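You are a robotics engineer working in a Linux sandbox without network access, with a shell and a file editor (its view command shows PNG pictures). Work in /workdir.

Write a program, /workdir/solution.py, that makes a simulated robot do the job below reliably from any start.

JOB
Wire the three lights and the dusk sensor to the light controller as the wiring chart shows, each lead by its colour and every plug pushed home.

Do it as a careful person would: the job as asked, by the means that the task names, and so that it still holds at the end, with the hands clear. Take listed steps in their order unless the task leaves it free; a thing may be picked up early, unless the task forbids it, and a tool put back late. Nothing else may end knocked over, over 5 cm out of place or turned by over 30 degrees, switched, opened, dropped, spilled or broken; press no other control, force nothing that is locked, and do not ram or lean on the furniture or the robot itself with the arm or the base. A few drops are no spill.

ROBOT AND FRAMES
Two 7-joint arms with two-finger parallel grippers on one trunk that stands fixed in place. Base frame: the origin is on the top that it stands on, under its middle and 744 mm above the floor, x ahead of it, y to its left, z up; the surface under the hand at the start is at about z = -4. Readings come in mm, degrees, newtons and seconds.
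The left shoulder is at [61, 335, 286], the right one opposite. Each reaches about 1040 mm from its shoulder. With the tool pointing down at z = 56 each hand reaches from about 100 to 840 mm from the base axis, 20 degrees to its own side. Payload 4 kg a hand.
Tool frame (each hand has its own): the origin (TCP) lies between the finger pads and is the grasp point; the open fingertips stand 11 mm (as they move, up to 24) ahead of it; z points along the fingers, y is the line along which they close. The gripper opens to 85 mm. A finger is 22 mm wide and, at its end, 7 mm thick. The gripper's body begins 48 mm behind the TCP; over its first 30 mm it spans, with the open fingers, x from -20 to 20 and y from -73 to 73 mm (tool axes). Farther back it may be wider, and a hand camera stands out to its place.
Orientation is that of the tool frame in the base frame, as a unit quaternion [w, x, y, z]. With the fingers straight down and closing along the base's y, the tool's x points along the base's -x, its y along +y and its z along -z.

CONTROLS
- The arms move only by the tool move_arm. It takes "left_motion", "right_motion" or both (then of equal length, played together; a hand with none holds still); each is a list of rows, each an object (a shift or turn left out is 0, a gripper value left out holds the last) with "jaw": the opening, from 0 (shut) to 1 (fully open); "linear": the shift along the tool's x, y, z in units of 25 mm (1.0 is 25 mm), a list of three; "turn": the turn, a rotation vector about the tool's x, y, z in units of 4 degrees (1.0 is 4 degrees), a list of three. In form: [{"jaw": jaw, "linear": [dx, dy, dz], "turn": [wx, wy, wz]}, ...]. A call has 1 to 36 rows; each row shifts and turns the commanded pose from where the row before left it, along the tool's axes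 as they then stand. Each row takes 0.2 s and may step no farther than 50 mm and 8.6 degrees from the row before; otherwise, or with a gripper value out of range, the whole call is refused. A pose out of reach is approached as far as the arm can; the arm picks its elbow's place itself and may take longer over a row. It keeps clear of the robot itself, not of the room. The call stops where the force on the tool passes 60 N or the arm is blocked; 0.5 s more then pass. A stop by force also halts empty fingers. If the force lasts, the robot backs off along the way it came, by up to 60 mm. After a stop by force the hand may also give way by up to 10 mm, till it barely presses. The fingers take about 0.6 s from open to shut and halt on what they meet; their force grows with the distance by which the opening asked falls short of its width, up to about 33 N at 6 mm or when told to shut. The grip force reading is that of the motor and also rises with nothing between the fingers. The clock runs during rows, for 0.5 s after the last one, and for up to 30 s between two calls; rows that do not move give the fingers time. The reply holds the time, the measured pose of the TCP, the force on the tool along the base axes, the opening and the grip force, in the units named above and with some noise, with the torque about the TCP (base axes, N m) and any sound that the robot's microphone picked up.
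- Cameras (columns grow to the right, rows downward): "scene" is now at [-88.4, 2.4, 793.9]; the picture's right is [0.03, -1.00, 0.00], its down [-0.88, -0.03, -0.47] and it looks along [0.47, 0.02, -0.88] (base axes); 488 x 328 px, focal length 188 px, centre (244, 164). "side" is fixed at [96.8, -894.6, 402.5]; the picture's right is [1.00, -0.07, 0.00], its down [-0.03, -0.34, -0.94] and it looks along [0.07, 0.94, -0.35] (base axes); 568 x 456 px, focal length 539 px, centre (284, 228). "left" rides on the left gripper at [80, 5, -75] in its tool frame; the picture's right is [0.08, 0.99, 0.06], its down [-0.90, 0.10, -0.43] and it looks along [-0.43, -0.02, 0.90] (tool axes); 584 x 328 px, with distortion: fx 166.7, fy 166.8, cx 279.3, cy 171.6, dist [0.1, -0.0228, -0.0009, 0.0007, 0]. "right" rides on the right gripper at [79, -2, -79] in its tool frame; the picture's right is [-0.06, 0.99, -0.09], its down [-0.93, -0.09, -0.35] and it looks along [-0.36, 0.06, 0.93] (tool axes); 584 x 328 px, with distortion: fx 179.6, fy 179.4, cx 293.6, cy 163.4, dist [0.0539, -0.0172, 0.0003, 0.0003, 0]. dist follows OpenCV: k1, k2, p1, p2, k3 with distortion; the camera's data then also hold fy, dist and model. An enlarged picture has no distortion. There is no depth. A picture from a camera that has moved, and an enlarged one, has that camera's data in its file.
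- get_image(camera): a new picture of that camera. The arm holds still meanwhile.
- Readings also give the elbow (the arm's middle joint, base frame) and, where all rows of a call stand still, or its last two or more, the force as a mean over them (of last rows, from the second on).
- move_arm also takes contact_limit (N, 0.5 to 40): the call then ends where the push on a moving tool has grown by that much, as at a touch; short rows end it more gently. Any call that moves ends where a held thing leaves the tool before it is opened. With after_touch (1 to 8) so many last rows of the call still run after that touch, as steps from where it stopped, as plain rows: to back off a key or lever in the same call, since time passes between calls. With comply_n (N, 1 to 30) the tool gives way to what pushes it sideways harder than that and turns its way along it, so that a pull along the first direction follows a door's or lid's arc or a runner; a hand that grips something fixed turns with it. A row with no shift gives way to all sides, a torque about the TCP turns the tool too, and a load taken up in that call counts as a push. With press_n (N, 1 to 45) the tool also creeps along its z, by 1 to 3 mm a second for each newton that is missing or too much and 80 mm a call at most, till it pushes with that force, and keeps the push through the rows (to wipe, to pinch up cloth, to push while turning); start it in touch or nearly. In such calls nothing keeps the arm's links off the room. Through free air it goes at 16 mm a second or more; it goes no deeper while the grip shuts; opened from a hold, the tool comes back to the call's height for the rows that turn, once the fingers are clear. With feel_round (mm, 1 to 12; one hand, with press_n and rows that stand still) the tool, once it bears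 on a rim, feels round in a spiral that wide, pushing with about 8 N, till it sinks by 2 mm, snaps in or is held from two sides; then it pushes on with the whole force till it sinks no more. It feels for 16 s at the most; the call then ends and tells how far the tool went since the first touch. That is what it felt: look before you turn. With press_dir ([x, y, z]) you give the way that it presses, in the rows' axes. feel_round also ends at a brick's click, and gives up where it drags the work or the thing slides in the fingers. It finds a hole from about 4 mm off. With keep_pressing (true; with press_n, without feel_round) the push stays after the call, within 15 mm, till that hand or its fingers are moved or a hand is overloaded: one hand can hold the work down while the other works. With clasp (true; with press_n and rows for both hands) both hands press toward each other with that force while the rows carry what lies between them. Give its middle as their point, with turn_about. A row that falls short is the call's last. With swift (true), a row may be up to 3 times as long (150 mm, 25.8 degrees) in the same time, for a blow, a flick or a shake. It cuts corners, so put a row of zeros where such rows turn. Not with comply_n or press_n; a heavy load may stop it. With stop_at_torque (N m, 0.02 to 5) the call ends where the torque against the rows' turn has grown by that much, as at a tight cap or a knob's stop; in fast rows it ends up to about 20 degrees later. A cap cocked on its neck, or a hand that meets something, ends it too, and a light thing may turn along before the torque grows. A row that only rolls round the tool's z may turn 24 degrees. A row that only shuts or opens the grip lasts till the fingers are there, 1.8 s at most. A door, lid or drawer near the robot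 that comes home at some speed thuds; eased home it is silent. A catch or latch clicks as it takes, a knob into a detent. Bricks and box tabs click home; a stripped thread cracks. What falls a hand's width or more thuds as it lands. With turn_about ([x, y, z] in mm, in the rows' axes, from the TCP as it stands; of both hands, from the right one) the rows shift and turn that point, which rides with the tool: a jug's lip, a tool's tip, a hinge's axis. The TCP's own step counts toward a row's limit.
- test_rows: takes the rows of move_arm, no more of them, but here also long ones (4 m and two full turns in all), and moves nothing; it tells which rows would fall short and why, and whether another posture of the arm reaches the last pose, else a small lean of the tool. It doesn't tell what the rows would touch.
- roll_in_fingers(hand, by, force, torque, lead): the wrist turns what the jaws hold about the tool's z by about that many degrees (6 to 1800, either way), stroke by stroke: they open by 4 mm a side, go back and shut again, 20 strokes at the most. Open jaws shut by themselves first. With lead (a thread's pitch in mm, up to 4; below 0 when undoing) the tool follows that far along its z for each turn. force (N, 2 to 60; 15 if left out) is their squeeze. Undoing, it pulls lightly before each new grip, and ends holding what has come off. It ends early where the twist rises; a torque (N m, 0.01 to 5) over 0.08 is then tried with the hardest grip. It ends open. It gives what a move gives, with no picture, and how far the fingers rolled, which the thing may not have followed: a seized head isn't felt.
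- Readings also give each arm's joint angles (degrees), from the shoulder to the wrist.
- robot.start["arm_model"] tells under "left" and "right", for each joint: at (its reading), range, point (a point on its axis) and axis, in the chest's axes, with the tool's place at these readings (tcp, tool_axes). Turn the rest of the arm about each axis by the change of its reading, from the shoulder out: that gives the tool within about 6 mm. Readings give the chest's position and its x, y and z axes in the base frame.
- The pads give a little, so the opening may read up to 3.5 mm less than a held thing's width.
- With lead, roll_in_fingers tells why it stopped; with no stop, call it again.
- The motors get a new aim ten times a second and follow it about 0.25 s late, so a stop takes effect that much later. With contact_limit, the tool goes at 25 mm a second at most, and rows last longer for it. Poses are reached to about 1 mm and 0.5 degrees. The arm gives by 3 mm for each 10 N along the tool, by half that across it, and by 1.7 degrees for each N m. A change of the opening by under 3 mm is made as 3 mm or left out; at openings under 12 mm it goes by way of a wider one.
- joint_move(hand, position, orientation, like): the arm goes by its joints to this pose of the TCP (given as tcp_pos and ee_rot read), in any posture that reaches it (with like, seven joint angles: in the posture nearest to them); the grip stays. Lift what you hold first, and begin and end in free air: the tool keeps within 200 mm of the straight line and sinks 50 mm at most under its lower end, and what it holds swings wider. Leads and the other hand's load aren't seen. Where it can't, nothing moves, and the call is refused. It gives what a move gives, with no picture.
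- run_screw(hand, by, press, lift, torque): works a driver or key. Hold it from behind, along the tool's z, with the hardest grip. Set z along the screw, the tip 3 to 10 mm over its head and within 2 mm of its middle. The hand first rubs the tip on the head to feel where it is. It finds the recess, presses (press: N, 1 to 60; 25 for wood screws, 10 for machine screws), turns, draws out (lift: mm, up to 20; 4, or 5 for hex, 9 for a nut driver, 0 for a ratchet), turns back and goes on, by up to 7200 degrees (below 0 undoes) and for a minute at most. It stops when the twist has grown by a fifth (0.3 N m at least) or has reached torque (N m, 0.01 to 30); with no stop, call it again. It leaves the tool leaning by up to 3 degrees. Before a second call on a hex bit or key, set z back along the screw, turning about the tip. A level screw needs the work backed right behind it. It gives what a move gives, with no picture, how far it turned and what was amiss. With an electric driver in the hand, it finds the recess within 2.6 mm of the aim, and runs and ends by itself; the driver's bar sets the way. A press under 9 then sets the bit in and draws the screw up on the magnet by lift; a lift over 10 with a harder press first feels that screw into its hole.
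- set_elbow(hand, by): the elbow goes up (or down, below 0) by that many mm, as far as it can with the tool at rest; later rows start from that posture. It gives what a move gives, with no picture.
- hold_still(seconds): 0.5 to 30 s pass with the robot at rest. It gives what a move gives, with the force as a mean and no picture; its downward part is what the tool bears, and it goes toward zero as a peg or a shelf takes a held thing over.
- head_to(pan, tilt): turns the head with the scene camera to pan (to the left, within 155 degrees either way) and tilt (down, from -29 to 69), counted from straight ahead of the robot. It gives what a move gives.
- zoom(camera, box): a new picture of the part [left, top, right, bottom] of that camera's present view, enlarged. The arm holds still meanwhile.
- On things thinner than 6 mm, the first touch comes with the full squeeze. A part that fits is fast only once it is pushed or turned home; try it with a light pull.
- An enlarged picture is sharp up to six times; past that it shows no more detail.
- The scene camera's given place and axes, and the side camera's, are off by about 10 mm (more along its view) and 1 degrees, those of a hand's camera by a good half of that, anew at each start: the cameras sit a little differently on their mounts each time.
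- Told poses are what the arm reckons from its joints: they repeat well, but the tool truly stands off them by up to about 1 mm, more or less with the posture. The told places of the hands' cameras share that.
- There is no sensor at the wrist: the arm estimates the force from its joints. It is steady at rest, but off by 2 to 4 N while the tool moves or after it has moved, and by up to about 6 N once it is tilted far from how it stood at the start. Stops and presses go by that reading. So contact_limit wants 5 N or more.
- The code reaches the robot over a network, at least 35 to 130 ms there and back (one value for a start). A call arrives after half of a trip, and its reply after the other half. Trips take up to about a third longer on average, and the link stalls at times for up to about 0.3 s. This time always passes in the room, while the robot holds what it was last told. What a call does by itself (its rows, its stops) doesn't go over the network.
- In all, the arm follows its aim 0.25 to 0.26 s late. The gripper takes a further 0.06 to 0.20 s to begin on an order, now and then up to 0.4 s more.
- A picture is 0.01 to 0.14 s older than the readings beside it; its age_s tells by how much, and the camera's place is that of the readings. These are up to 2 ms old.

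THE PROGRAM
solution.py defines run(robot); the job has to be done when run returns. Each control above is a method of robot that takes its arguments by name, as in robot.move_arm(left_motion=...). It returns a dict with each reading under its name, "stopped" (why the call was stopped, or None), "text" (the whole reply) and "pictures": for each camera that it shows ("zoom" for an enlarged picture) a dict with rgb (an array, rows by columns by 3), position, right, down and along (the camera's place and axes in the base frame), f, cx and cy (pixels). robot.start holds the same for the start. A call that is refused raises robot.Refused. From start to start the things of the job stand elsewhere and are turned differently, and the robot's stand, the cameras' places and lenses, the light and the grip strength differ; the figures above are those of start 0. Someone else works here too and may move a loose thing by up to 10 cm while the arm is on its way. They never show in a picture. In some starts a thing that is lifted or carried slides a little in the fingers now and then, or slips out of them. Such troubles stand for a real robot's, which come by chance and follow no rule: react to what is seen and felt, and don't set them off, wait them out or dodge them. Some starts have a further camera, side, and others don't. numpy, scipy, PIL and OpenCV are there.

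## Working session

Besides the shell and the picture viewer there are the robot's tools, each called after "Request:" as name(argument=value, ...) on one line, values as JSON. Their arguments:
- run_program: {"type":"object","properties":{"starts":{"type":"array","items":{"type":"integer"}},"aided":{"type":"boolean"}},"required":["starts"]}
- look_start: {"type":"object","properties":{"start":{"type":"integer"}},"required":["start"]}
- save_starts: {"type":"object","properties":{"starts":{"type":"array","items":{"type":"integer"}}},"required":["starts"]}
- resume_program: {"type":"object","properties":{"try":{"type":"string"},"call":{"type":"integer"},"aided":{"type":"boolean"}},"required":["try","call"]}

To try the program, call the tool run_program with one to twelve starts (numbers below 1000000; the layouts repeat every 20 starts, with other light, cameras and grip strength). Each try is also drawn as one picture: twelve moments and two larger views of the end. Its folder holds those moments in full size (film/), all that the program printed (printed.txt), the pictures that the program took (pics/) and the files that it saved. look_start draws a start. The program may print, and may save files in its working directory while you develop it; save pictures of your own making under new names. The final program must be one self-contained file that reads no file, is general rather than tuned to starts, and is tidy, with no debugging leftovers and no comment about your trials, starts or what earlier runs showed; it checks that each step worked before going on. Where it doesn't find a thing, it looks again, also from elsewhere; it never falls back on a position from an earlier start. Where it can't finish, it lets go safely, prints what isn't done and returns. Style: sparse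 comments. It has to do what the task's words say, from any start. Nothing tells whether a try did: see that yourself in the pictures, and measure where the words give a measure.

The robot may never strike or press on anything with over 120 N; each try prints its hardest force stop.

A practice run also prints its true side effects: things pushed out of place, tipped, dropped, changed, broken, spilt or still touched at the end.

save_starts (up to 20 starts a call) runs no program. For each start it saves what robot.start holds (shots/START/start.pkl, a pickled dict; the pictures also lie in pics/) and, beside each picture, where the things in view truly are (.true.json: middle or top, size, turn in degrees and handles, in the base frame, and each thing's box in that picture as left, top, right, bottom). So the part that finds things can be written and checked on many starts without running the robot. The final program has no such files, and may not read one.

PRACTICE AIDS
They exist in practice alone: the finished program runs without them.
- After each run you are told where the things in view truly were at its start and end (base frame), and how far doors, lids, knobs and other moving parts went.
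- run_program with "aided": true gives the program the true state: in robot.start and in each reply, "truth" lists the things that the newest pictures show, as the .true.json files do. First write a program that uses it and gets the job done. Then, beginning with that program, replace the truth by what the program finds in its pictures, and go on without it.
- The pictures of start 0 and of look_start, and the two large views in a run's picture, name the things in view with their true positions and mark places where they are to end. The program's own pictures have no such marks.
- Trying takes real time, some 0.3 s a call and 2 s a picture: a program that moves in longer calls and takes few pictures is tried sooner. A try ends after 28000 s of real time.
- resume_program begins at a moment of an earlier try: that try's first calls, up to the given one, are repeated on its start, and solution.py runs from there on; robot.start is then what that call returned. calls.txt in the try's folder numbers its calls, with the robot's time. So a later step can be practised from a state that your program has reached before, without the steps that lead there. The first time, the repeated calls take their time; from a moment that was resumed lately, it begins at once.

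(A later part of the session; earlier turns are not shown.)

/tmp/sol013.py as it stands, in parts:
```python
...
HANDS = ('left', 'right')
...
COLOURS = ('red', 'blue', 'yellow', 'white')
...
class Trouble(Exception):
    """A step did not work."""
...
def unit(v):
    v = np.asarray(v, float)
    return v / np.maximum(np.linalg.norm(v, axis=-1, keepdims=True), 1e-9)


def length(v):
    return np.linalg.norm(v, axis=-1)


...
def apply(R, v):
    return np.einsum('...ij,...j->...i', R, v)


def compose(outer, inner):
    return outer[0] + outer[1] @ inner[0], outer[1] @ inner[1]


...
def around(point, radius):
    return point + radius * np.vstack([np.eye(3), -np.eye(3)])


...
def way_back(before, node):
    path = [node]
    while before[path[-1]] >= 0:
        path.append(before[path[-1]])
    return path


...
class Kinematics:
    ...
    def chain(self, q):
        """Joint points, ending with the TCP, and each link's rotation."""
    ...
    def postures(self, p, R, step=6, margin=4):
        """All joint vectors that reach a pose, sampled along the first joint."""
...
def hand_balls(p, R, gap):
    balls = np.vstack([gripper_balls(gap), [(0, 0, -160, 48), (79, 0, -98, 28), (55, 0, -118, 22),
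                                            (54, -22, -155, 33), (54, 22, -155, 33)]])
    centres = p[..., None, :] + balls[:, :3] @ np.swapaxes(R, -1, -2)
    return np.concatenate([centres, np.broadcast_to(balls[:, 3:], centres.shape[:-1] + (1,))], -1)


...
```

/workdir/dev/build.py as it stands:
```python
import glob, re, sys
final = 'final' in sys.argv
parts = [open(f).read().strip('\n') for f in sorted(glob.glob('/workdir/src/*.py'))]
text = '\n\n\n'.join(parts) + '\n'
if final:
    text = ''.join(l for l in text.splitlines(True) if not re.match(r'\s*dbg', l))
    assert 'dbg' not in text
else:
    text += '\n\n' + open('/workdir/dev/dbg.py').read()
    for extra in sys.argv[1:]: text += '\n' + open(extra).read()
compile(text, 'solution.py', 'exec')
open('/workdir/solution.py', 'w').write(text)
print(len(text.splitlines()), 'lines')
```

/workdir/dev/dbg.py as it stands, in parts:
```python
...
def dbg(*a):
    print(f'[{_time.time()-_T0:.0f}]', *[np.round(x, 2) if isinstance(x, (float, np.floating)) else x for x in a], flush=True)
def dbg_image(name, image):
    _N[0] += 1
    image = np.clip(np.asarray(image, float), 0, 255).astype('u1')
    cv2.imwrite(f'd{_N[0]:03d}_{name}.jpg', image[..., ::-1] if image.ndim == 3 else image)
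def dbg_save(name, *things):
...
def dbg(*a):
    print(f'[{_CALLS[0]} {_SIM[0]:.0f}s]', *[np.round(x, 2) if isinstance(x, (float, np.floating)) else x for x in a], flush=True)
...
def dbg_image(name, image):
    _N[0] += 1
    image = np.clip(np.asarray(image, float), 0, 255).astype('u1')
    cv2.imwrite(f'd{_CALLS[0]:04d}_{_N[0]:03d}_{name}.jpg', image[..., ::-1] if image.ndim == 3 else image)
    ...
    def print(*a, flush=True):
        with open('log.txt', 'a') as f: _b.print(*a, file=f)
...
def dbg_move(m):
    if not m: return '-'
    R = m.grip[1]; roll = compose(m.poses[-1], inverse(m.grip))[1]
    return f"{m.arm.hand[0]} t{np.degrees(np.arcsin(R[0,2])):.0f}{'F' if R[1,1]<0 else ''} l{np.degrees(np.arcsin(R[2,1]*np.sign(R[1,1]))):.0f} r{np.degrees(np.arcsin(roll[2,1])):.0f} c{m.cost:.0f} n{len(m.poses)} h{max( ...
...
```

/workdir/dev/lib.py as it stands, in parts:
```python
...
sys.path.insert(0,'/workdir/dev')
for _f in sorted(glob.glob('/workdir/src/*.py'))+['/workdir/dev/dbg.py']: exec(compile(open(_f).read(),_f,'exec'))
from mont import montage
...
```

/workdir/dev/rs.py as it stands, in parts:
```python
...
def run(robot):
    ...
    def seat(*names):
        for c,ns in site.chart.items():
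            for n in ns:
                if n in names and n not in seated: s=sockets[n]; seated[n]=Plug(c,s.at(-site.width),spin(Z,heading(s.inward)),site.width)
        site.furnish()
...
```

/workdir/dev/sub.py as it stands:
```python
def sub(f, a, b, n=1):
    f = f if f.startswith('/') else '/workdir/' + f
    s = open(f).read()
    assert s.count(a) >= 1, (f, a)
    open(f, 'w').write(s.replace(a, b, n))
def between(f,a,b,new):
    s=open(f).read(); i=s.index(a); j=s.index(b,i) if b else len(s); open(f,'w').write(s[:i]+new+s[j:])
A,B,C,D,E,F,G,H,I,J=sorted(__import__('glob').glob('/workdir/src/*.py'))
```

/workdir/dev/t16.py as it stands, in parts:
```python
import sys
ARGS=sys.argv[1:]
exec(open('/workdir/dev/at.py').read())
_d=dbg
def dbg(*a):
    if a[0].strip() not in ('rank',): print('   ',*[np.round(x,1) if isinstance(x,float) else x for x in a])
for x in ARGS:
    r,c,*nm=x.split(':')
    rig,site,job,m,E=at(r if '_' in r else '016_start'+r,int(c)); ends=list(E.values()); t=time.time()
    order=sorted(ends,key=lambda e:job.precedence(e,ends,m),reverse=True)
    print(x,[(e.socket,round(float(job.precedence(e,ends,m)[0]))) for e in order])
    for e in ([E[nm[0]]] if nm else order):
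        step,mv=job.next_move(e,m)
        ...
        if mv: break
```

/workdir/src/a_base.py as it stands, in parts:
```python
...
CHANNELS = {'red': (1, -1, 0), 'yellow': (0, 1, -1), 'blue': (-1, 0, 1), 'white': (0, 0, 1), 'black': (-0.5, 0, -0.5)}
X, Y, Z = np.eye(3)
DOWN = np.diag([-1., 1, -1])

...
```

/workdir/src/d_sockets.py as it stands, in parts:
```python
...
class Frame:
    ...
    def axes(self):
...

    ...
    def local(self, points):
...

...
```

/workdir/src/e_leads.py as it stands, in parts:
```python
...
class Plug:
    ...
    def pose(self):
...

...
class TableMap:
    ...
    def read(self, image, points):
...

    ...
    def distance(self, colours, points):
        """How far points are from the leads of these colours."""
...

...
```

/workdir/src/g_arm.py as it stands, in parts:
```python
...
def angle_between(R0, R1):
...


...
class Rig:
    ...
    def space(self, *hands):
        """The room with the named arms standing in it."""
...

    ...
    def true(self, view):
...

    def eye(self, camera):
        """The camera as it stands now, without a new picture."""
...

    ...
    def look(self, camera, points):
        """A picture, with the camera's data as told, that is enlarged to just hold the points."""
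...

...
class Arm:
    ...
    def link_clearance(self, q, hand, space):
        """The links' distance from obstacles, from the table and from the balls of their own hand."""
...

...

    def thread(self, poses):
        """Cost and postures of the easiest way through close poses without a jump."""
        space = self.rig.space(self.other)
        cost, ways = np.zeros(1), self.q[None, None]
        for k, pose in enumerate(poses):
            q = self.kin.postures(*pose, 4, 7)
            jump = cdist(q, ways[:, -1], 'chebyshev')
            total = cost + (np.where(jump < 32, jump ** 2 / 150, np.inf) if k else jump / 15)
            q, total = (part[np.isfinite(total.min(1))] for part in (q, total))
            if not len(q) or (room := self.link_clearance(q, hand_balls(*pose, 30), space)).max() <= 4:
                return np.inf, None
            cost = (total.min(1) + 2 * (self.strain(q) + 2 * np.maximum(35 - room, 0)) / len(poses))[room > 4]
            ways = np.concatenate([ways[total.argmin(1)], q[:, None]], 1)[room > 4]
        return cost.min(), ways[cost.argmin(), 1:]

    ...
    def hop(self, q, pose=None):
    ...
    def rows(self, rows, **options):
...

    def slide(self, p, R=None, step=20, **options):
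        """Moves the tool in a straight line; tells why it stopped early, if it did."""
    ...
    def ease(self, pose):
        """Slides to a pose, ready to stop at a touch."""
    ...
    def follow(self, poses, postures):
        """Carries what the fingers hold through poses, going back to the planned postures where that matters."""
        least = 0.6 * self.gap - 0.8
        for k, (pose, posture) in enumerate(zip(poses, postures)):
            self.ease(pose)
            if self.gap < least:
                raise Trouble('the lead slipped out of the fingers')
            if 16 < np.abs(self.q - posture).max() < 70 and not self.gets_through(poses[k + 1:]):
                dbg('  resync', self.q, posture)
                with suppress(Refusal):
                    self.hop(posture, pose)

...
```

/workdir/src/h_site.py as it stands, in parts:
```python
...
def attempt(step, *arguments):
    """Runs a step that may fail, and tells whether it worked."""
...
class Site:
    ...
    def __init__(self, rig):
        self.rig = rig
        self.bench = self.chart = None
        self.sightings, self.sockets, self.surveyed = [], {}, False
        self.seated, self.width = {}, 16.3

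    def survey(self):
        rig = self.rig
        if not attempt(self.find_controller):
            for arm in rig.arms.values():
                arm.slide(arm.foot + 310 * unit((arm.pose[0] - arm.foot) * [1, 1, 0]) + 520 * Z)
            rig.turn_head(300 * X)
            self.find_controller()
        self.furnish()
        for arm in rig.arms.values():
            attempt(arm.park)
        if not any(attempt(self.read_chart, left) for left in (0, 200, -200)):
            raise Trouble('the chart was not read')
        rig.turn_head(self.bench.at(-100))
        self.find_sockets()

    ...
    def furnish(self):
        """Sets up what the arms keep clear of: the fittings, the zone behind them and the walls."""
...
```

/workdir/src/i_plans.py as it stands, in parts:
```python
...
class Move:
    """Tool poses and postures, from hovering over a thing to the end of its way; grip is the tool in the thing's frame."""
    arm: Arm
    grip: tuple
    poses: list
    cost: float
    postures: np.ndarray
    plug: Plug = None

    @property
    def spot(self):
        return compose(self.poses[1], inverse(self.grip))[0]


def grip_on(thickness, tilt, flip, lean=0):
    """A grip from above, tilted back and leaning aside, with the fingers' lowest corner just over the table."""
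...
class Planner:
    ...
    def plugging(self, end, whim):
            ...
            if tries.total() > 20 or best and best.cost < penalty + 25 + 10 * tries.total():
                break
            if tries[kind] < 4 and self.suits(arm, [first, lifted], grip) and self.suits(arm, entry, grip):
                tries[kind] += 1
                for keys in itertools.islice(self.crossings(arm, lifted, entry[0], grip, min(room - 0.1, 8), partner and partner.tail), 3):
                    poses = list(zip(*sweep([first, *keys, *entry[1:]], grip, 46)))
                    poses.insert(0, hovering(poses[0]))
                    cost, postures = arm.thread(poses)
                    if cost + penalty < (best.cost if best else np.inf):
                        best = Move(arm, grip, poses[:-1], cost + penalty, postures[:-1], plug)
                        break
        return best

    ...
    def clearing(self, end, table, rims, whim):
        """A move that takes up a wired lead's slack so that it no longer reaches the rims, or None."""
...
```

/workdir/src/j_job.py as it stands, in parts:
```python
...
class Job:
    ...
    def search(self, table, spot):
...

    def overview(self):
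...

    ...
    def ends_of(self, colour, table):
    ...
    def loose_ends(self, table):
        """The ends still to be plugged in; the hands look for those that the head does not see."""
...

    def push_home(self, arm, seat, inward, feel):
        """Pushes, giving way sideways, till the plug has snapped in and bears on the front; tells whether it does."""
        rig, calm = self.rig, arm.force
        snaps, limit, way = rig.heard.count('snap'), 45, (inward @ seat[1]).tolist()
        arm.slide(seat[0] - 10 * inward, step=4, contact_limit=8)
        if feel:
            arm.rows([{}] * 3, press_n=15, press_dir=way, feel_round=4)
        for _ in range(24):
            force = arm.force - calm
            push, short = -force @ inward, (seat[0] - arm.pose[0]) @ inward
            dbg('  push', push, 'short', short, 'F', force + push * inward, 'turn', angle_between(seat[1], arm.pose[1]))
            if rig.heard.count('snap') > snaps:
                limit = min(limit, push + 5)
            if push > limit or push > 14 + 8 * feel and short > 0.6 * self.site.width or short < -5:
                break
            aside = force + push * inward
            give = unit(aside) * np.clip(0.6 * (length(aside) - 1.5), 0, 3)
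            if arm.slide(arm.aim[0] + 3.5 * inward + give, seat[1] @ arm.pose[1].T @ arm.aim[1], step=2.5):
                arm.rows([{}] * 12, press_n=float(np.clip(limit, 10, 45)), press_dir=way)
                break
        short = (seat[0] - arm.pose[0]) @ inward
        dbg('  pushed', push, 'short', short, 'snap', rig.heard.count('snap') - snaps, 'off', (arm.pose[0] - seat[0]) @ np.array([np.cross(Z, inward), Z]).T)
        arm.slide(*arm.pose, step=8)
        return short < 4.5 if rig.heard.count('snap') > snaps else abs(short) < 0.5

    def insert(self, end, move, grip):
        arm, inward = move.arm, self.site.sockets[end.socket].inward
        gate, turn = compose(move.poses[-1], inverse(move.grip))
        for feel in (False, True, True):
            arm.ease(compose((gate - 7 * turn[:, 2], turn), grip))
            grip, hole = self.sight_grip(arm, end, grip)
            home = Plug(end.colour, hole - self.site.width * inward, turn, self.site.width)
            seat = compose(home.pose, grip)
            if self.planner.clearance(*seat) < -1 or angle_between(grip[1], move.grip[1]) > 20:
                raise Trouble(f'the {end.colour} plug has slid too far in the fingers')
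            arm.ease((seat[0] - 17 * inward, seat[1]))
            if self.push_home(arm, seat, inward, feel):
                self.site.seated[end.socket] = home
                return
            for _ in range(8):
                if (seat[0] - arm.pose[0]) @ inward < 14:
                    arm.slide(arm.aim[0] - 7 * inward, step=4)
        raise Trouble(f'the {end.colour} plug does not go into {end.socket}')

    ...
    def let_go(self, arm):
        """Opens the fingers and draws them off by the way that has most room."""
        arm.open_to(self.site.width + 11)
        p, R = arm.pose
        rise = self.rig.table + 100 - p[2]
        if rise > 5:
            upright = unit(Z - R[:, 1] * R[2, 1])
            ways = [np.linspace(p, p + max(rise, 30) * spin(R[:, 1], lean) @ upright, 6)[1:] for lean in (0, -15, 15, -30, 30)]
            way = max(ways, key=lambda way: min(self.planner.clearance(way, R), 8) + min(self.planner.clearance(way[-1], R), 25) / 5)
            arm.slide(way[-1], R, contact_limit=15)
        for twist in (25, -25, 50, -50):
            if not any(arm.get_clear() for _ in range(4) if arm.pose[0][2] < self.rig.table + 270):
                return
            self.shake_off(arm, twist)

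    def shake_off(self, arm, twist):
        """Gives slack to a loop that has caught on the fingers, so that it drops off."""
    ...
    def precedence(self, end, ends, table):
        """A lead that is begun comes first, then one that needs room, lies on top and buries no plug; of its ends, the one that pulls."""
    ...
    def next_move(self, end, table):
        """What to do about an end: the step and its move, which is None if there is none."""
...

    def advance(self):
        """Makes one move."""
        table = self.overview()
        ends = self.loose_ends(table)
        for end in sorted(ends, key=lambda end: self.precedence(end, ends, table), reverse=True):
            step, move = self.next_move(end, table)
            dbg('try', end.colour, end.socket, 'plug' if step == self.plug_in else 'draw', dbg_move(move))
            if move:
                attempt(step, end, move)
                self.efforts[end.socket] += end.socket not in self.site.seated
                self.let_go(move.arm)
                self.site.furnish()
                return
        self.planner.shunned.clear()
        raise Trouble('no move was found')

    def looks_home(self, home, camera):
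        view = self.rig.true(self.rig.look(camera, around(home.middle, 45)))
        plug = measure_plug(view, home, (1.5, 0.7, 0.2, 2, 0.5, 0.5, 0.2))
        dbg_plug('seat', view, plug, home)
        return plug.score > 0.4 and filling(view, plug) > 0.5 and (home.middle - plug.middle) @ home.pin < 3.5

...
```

```bash
cd /workdir && python3 - <<'EOF'
import re,glob,os
for d in sorted(glob.glob('runs/024_*')+glob.glob('runs/016_*')+glob.glob('runs/01[0-5]_*')+glob.glob('runs/00[6-9]_*')):
    f=d+'/log.txt' if os.path.exists(d+'/log.txt') else d+'/printed.txt'
    last=None;S=[]
    for l in open(f):
        m=re.search(r'  push (-?[\d.]+) short',l)
        if m: last=float(m.group(1))
        if 'heard: snap' in l and last is not None: S.append(round(last))
    if S: print(d[-3:],max(S),end=' | ')
EOF
cat > /tmp/e.py <<'EOF'
exec(open('/workdir/dev/sub.py').read())
sub(G, '''    def thread(self, poses):''', '''    def strength(self, q, way):
        """The hardest push along a direction that the joints keep up in these postures."""
        points, turns = self.kin.chain(q)
        levers = (apply(turns, self.kin.axes) * np.cross(points[..., 7:, :] - points[..., :7, :], way)).sum(-1)
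        return 1000 / (np.abs(levers) / JOINT_TORQUES).max(-1)

    def thread(self, poses):''')
sub(A, "X, Y, Z = np.eye(3)\n", "JOINT_TORQUES = (32, 32, 32, 32, 9, 9, 9)\nX, Y, Z = np.eye(3)\n")
EOF
python3 /tmp/e.py; cat > /tmp/b.py <<'EOF'
arm=rig.arms['left']; inward=bench.inward
def state(n): dbg(n,'q',arm.q,'strength',arm.strength(arm.q,inward),'F',bench.axes@arm.force,'at',sockets['STEP'].local(arm.pose[0]),'turn',angle_between(arm.pose[1],P0[1]))
P0=arm.pose; state('gate')
Q=arm.kin.postures(*P0,4,7); Q=Q[np.abs(Q-arm.q).max(1)<90]
for q in Q: print(q,np.round(arm.strength(q,inward),1),np.round(arm.link_clearance(q,hand_balls(*P0,30),rig.space('right'))))
arm.slide(P0[0]+7*inward,step=4)
for k in range(9):
    arm.slide(arm.aim[0]+3.5*inward,step=2.5); state('push')
    if 'snap' in rig.heard or angle_between(arm.pose[1],P0[1])>5: break
EOF
python3 dev/rs.py 024_start241 334 /tmp/b.py
```

```text
202 24 | 203 36 | 220 15 | 203 30 | 204 24 | 206 22 | 208 21 | 210 35 | 222 29 | 212 29 | 221 10 | 225 20 | 227 20 | 229 27 | 231 33 | 233 28 | 234 20 | 235 30 | 236 41 | 237 18 | 238 10 | 240 16 | 241 29 | 242 26 | 243 26 | 244 22 | 245 8 | 247 16 | 249 19 | 251 20 | 255 17 | 257 30 | 259 9 | 2221 lines
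```

Request:
resume_program(try="024_start241", call=334)

```text
start 241: the program ran to its end; ended at 529 s after 11 calls; force stops 0; side effects: dl red lead a is still touched; picture: runs/026_start241/film.png
truly, at the start (base frame, mm): red lead middle [279.0, 319.0, -1.0]; red plug middle [177.0, 565.0, 4.0], turned 31.0 degrees; red plug middle [272.0, 57.0, 4.0], turned -167.0 degrees; blue lead middle [122.0, 241.0, -1.0]; blue plug middle [126.0, 503.0, 4.0], turned -80.0 degrees; blue plug middle [68.0, -19.0, 4.0], turned -106.0 degrees; yellow lead middle [189.0, 139.0, -1.0]; yellow plug middle [172.0, 404.0, 4.0], turned -79.0 degrees; yellow plug middle [94.0, -80.0, 4.0], turned 178.0 degrees; white lead middle [250.0, 195.0, -1.0]; white plug middle [289.0, 409.0, 4.0], turned -48.0 degrees; white plug middle [203.0, -59.0, 4.0], turned 4.0 degrees; wiring chart middle [566.0, 160.0, 134.0], turned -93.0 degrees
truly, at the end (base frame, mm): red lead middle [215.0, 381.0, 14.0]; red plug middle [319.0, 376.0, 39.0], turned -101.0 degrees; red plug middle [310.0, 257.0, 37.0], turned -106.0 degrees; blue lead middle [122.0, 241.0, -1.0]; blue plug middle [126.0, 503.0, 4.0], turned -80.0 degrees; blue plug middle [68.0, -19.0, 4.0], turned -106.0 degrees; yellow lead middle [189.0, 139.0, -1.0]; yellow plug middle [172.0, 404.0, 4.0], turned -139.0 degrees; yellow plug middle [94.0, -80.0, 4.0], turned 179.0 degrees; white lead middle [249.0, 198.0, -1.0]; white plug middle [318.0, 428.0, 4.0], turned -77.0 degrees; white plug middle [203.0, -59.0, 4.0], turned -77.0 degrees; wiring chart middle [566.0, 160.0, 134.0], turned -93.0 degrees; lamp carton middle [654.0, 652.0, 78.0], turned 171.0 degrees
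```

```bash
cd /workdir && grep -v "None \['stops so far: .'\]" runs/026_start241/log.txt | sed 's/  */ /g' | cut -c1-190
```

```text
[1 519s] gate q [ 66.4 -90.6 105.2 130.7 -131.5 -50.1 0. ] strength 31.71 F [ 0.2 -1.7 2.1] at [-43. 19.2 14.4] turn 0.0
[ 74. -71.7 125.1 130.5 -161.1 -35.6 34.8] 39.1 55.0
[ 70. -79.3 116.4 130.6 -146.1 -40.1 17.7] 33.5 55.0
[ 66. -114.6 83.2 130.7 -117.3 -76.3 -21.4] 33.8 4.0
[ 66. -93. 103. 130.7 -129.3 -52.5 -2.8] 31.7 55.0
[3 521s] push q [ 68. -90.7 104.9 130. -131.7 -49.7 -0.6] strength 31.66 F [-6.3 -1.1 6.6] at [-34.4 18.9 15.2] turn 0.28
[4 522s] push q [ 68.5 -90.5 104.8 129.8 -131.7 -49.7 -0.8] strength 31.6 F [-11.4 1. 7.5] at [-33.2 19. 15.4] turn 0.44
[5 523s] push q [ 69. -90.3 104.7 129.6 -131.9 -49.9 -0.9] strength 31.5 F [-15.8 1.6 8.3] at [-31.8 18.9 15.7] turn 0.69
[6 524s] push q [ 69.4 -90.2 104.6 129.3 -132.1 -50.1 -1. ] strength 31.44 F [-21.5 2.2 8.9] at [-30.9 19.2 15.9] turn 1.16
[7 525s] push q [ 69.9 -90. 104.5 129.1 -132.2 -50.2 -1.3] strength 31.36 F [-27.5 4.3 8.9] at [-29.9 19.1 15.8] turn 1.42
[8 526s] push q [ 70.2 -90.2 104.3 128.6 -132.5 -50.9 -1. ] strength 31.27 F [-31.8 5.1 12.7] at [-29.6 19.4 15.8] turn 1.88
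[9 527s] push q [ 70.5 -90.1 104.1 128.4 -132.6 -51.3 -1.2] strength 31.18 F [-33.2 7.5 14.7] at [-29.1 19.7 16.2] turn 2.23
[10 528s] push q [ 70.9 -90.1 103.9 128.1 -132.7 -51.8 -1.4] strength 31.08 F [-34.3 9.5 17. ] at [-28.9 19.9 16.3] turn 2.71
[11 529s] push q [ 71.3 -90.1 103.7 127.8 -132.8 -52.3 -1.6] strength 30.98 F [-35.3 11.8 19.4] at [-28.8 20. 16.4] turn 3.13
```

```bash
cd /workdir && cat > /tmp/e.py <<'EOF'
exec(open('/workdir/dev/sub.py').read())
sub(G, '''    def thread(self, poses):''', '''    def bracing(self, start, pose, way, force):
        """Postures that swing the elbow round, with the tool at rest, to where the arm can push about this hard."""
        q = self.kin.postures(*pose, 0.25, 8)
        q = np.vstack([start, q[np.abs(q - start).max(1) < 90]])
        free = self.link_clearance(q, hand_balls(*pose, 30), self.rig.space(self.other)) > 12
        jumps = cdist(q, q, 'chebyshev')
        far, before = dijkstra((jumps + 5) * (jumps < 13) * free, indices=0, return_predecessors=True)
        return q[way_back(before, np.argmax(np.minimum(self.strength(q, way), force) - far / 25))[::-1]]

    def thread(self, poses):''')
sub(G, "if 16 < np.abs(self.q - posture).max() < 70", "if 7 < np.abs(self.q - posture).max() < 70")
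sub(H, "self.seated, self.width = {}, 16.3", "self.seated, self.width, self.pushes = {}, 16.3, []")
sub(H, '''    def survey(self):''', '''    @property
    def push(self):
        """The force that an arm should be good for, going by the plugs so far."""
        return max(self.pushes, default=28) + 9

    def survey(self):''')
sub(I, '''                    if cost + penalty < (best.cost if best else np.inf):
''', '''                    if cost < np.inf:
                        braced = arm.bracing(postures[-1], poses[-1], socket.inward, self.site.push)[-1]
                        cost += 6 * max(self.site.push - arm.strength(braced, socket.inward), 0)
                    if cost + penalty < (best.cost if best else np.inf):
''')
between(J, "    def push_home(", "    def insert(", '''    def push_home(self, arm, seat, inward, feel):
        """Pushes, giving way sideways, till the plug has snapped in and bears on the front; tells whether it does."""
        rig, calm = self.rig, arm.force
        snaps, limit, steps = rig.heard.count('snap'), 46, [(-9, 99)] * 3
        arm.slide(seat[0] - 10 * inward, step=4, contact_limit=8)
        if feel:
            arm.rows([{}] * 3, press_n=15, press_dir=(inward @ seat[1]).tolist(), feel_round=4)
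        for _ in range(24):
            force = arm.force - calm
            push, short, snapped = -force @ inward, (seat[0] - arm.pose[0]) @ inward, rig.heard.count('snap') > snaps
            dbg('  push', push, 'short', short, 'F', force + push * inward, 'turn', angle_between(seat[1], arm.pose[1]))
            limit = min(limit, push + 5) if snapped else limit
            entered, stalled = short < 0.6 * self.site.width, push < steps[-3][0] + 1.5 and short > steps[-3][1] - 0.7
            if push > (limit if entered else 14 + 8 * feel) or stalled or short < -5:
                break
            steps.append((push, short))
            aside = force + push * inward
            give = unit(aside) * np.clip(0.6 * (length(aside) - 1.5), 0, 3)
            if arm.slide(arm.aim[0] + 3.5 * inward + give, seat[1] @ arm.pose[1].T @ arm.aim[1], step=2.5):
                break
        dbg('  pushed', push, 'short', short, 'snap', rig.heard.count('snap') - snaps, 'off', (arm.pose[0] - seat[0]) @ np.array([np.cross(Z, inward), Z]).T, 'strength', arm.strength(arm.q, inward))
        if entered:
            self.site.pushes.append(push - 4 if snapped else min(push + 8, 38))
        arm.slide(*arm.pose, step=8)
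        return rig.heard.count('snap') > snaps and short < 4.5

''')
sub(J, '''            arm.ease(compose((gate - 7 * turn[:, 2], turn), grip))
''', '''            arm.ease(compose((gate - 7 * turn[:, 2], turn), grip))
            with suppress(Refusal):
                for posture in arm.bracing(arm.q, arm.aim, inward, self.site.push)[1:]:
                    dbg('  brace', arm.strength(arm.q, inward), arm.strength(posture, inward))
                    arm.hop(posture, arm.aim)
''')
between(J, "    def advance(self):", "    def looks_home(", '''    def moves(self, table):
        """Yields ends with their steps and moves, best first; the last resort is to take a wired lead off a loose plug."""
        ends = self.loose_ends(table)
        for end in sorted(ends, key=lambda end: self.precedence(end, ends, table), reverse=True):
            yield end, *self.next_move(end, table)
        self.planner.shunned.clear()
        for end, colour in itertools.product(ends, COLOURS):
            if set(self.site.chart[colour]) <= set(self.site.seated) and table.distance([colour], end.run[:8]).min() < 14:
                cover = self.ends_of(colour, table)[0]
                yield cover, self.draw_out, self.planner.clearing(cover, table, end.run[:8], 60)

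    def advance(self):
        """Makes one move."""
        for end, step, move in self.moves(self.overview()):
            dbg('try', end.colour, end.socket, 'plug' if step == self.plug_in else 'draw', dbg_move(move))
            if move:
                attempt(step, end, move)
                self.efforts[end.socket] += end.socket not in self.site.seated
                self.let_go(move.arm)
                self.site.furnish()
                return
        raise Trouble('no move was found')

''')
sub(J, '''if arm.pose[0][2] < self.rig.table + 270):
                return
''', '''if arm.pose[0][2] < self.rig.table + 270):
                dbg_fingers(arm, 'free') if twist != 25 else 0
                return
            dbg_fingers(arm, 'caught')
''')
open('/workdir/dev/dbg.py','a').write('''def dbg_fingers(arm, name):
    p, R = arm.pose
    for camera, radius in ((arm.hand, 62), ('scene', 170)):
        view = arm.rig.true(arm.rig.look(camera, around(p - 10 * R[:, 2], radius)))
        dbg_image(name, view.rgb)
        if camera in HANDS: dbg_save(name, view, arm.pose, arm.gap)
''')
EOF
python3 /tmp/e.py; cat > /tmp/b.py <<'EOF'
arm=rig.arms['left']; inward=bench.inward
P0=arm.pose; site.pushes=[26]
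t=_time.time(); path=arm.bracing(arm.q,arm.aim,inward,40); print(_time.time()-t,path)
for q in path[1:]:
    arm.hop(q,arm.aim); dbg(arm.q,arm.strength(arm.q,inward),arm.pose[0]-P0[0],arm.force)
print(job.push_home(arm,(P0[0]+17*inward,P0[1]),inward,False),arm.q,site.pushes)
job.let_go(arm)
EOF
python3 dev/rs.py 024_start241 334 /tmp/b.py
```

```text
2258 lines
```

Request:
resume_program(try="024_start241", call=334)

```text
start 241: the program ran to its end; ended at 546 s after 18 calls; force stops 0; side effects: none; picture: runs/027_start241/film.png
truly, at the start (base frame, mm): red lead middle [279.0, 319.0, -1.0]; red plug middle [177.0, 565.0, 4.0], turned 31.0 degrees; red plug middle [272.0, 57.0, 4.0], turned -167.0 degrees; blue lead middle [122.0, 241.0, -1.0]; blue plug middle [126.0, 503.0, 4.0], turned -80.0 degrees; blue plug middle [68.0, -19.0, 4.0], turned -106.0 degrees; yellow lead middle [189.0, 139.0, -1.0]; yellow plug middle [172.0, 404.0, 4.0], turned -79.0 degrees; yellow plug middle [94.0, -80.0, 4.0], turned 178.0 degrees; white lead middle [250.0, 195.0, -1.0]; white plug middle [289.0, 409.0, 4.0], turned -48.0 degrees; white plug middle [203.0, -59.0, 4.0], turned 4.0 degrees; wiring chart middle [566.0, 160.0, 134.0], turned -93.0 degrees
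truly, at the end (base frame, mm): red lead middle [216.0, 380.0, 13.0]; red plug middle [322.0, 375.0, 38.0], turned -97.0 degrees; red plug middle [310.0, 257.0, 37.0], turned -106.0 degrees; blue lead middle [122.0, 241.0, -1.0]; blue plug middle [68.0, -19.0, 4.0], turned -106.0 degrees; yellow lead middle [189.0, 139.0, -1.0]; yellow plug middle [172.0, 404.0, 4.0], turned -138.0 degrees; yellow plug middle [94.0, -80.0, 4.0], turned 179.0 degrees; white lead middle [249.0, 198.0, -1.0]; white plug middle [318.0, 428.0, 4.0], turned -77.0 degrees; white plug middle [203.0, -59.0, 4.0], turned -77.0 degrees
```

```bash
cd /workdir && grep -v "None \['stops so far: .'\]" runs/027_start241/log.txt | sed 's/  */ /g' | cut -c1-150
```

```text
0.00479435920715332 [[ 66.4 -90.6 105.2 130.7 -131.5 -50.1 0. ]
 [ 68.8 -82.5 113.1 130.6 -141.1 -42.7 11.9]
 [ 71.5 -76.1 119.9 130.5 -151.8 -37.9 24.4]
 [ 74.5 -70.9 126.1 130.5 -162.8 -35.3 36.8]]
[2 521s] [ 68.3 -83.8 111.7 130.5 -139.4 -43.9 9.8] 32.27 [ 0.3 0.4 -0.2] [-0.7 -1.7 2.6]
[3 522s] [ 71.4 -76.5 119.4 130.3 -151.2 -38.3 23.5] 34.86 [ 0.3 0.6 -0.3] [-0.2 -1.9 2.3]
[4 523s] [ 73. -73.5 122.9 130.3 -157.2 -36.6 30.4] 37.13 [ 0.2 0.5 -0.3] [-0.5 -2. 2.8]
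[5 524s] push 0.48 short 10.06 F [-0. -0.2 -0.2] turn 0.1
[6 525s] push 5.48 short 8.41 F [0.1 1.4 2.6] turn 0.34
[7 526s] push 9.67 short 7.4 F [0.1 1.1 2.7] turn 0.45
[8 527s] push 14.45 short 5.67 F [ 0.2 1.7 -0.6] turn 0.48
[9 528s] push 21.26 short 5.19 F [ 0.3 3.3 -0.6] turn 0.71
[10 529s] push 28.02 short 4.5 F [ 0.4 3.6 -1.2] turn 0.28
[11 530s] > move_arm None ['heard: snap']
[11 530s] push 24.67 short 0.58 F [0. 0.4 1.9] turn 0.43
[12 531s] push 35.33 short -0.04 F [ 0.2 2.3 -0.4] turn 0.28
[12 531s] pushed 35.33 short -0.04 snap 1 off [-0.4 1. ] strength 34.49
True [ 74. -76.6 118.8 129.6 -151.6 -37. 22.4] [26, np.float64(31.333228282741842)]
```

```bash
cd /workdir && python3 - <<'EOF'
exec(open('/workdir/dev/sub.py').read())
sub(J, "arm.bracing(arm.q, arm.aim, inward, self.site.push)[1:]", "arm.bracing(arm.q, arm.aim, inward, self.site.push + 4)[1:]")
EOF
python3 dev/t16.py 024_start255:661 024_start255:705 024_start259:479 2>&1 | cut -c1-200; python3 dev/build.py
```

```text
024_start255:661 [('C', 6)]
      snag C 102.5 True
    draw yellow C at 0 P [-255.   73.] > [-165.  137.] swing 0 worth -49 to [-165.  137.] then 66 snag 0 r t0F l-8 r0 c106 n8 h72 10
   C covers [[-165.0, 42.0], [-158.0, 21.0], [-122.0, -123.0]] draw_out r t0F l-8 r0 c106 n8 h72 8 s
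024_start255:705 [('C', 6)]
      snag C 0.0 True
   C covers [[-86.0, 39.0], [-88.0, -33.0], [-113.0, -132.0]] plug_in r t25 l0 r0 c70 n15 h89 0 s
024_start259:479 [('B', 4), ('SENSOR', -3), ('C', -3)]
      snag B 207.3 True
    draw blue B at 0 P [-225. -134.] > [-120. -167.] swing 0 worth -111 to [-120. -167.] then 24 snag 0 l t0 l0 r0 c30 n8 h70 1
   B covers [[-219.0, -114.0], [-206.0, -33.0]] draw_out l t0 l0 r0 c30 n8 h70 1 s
2258 lines
```

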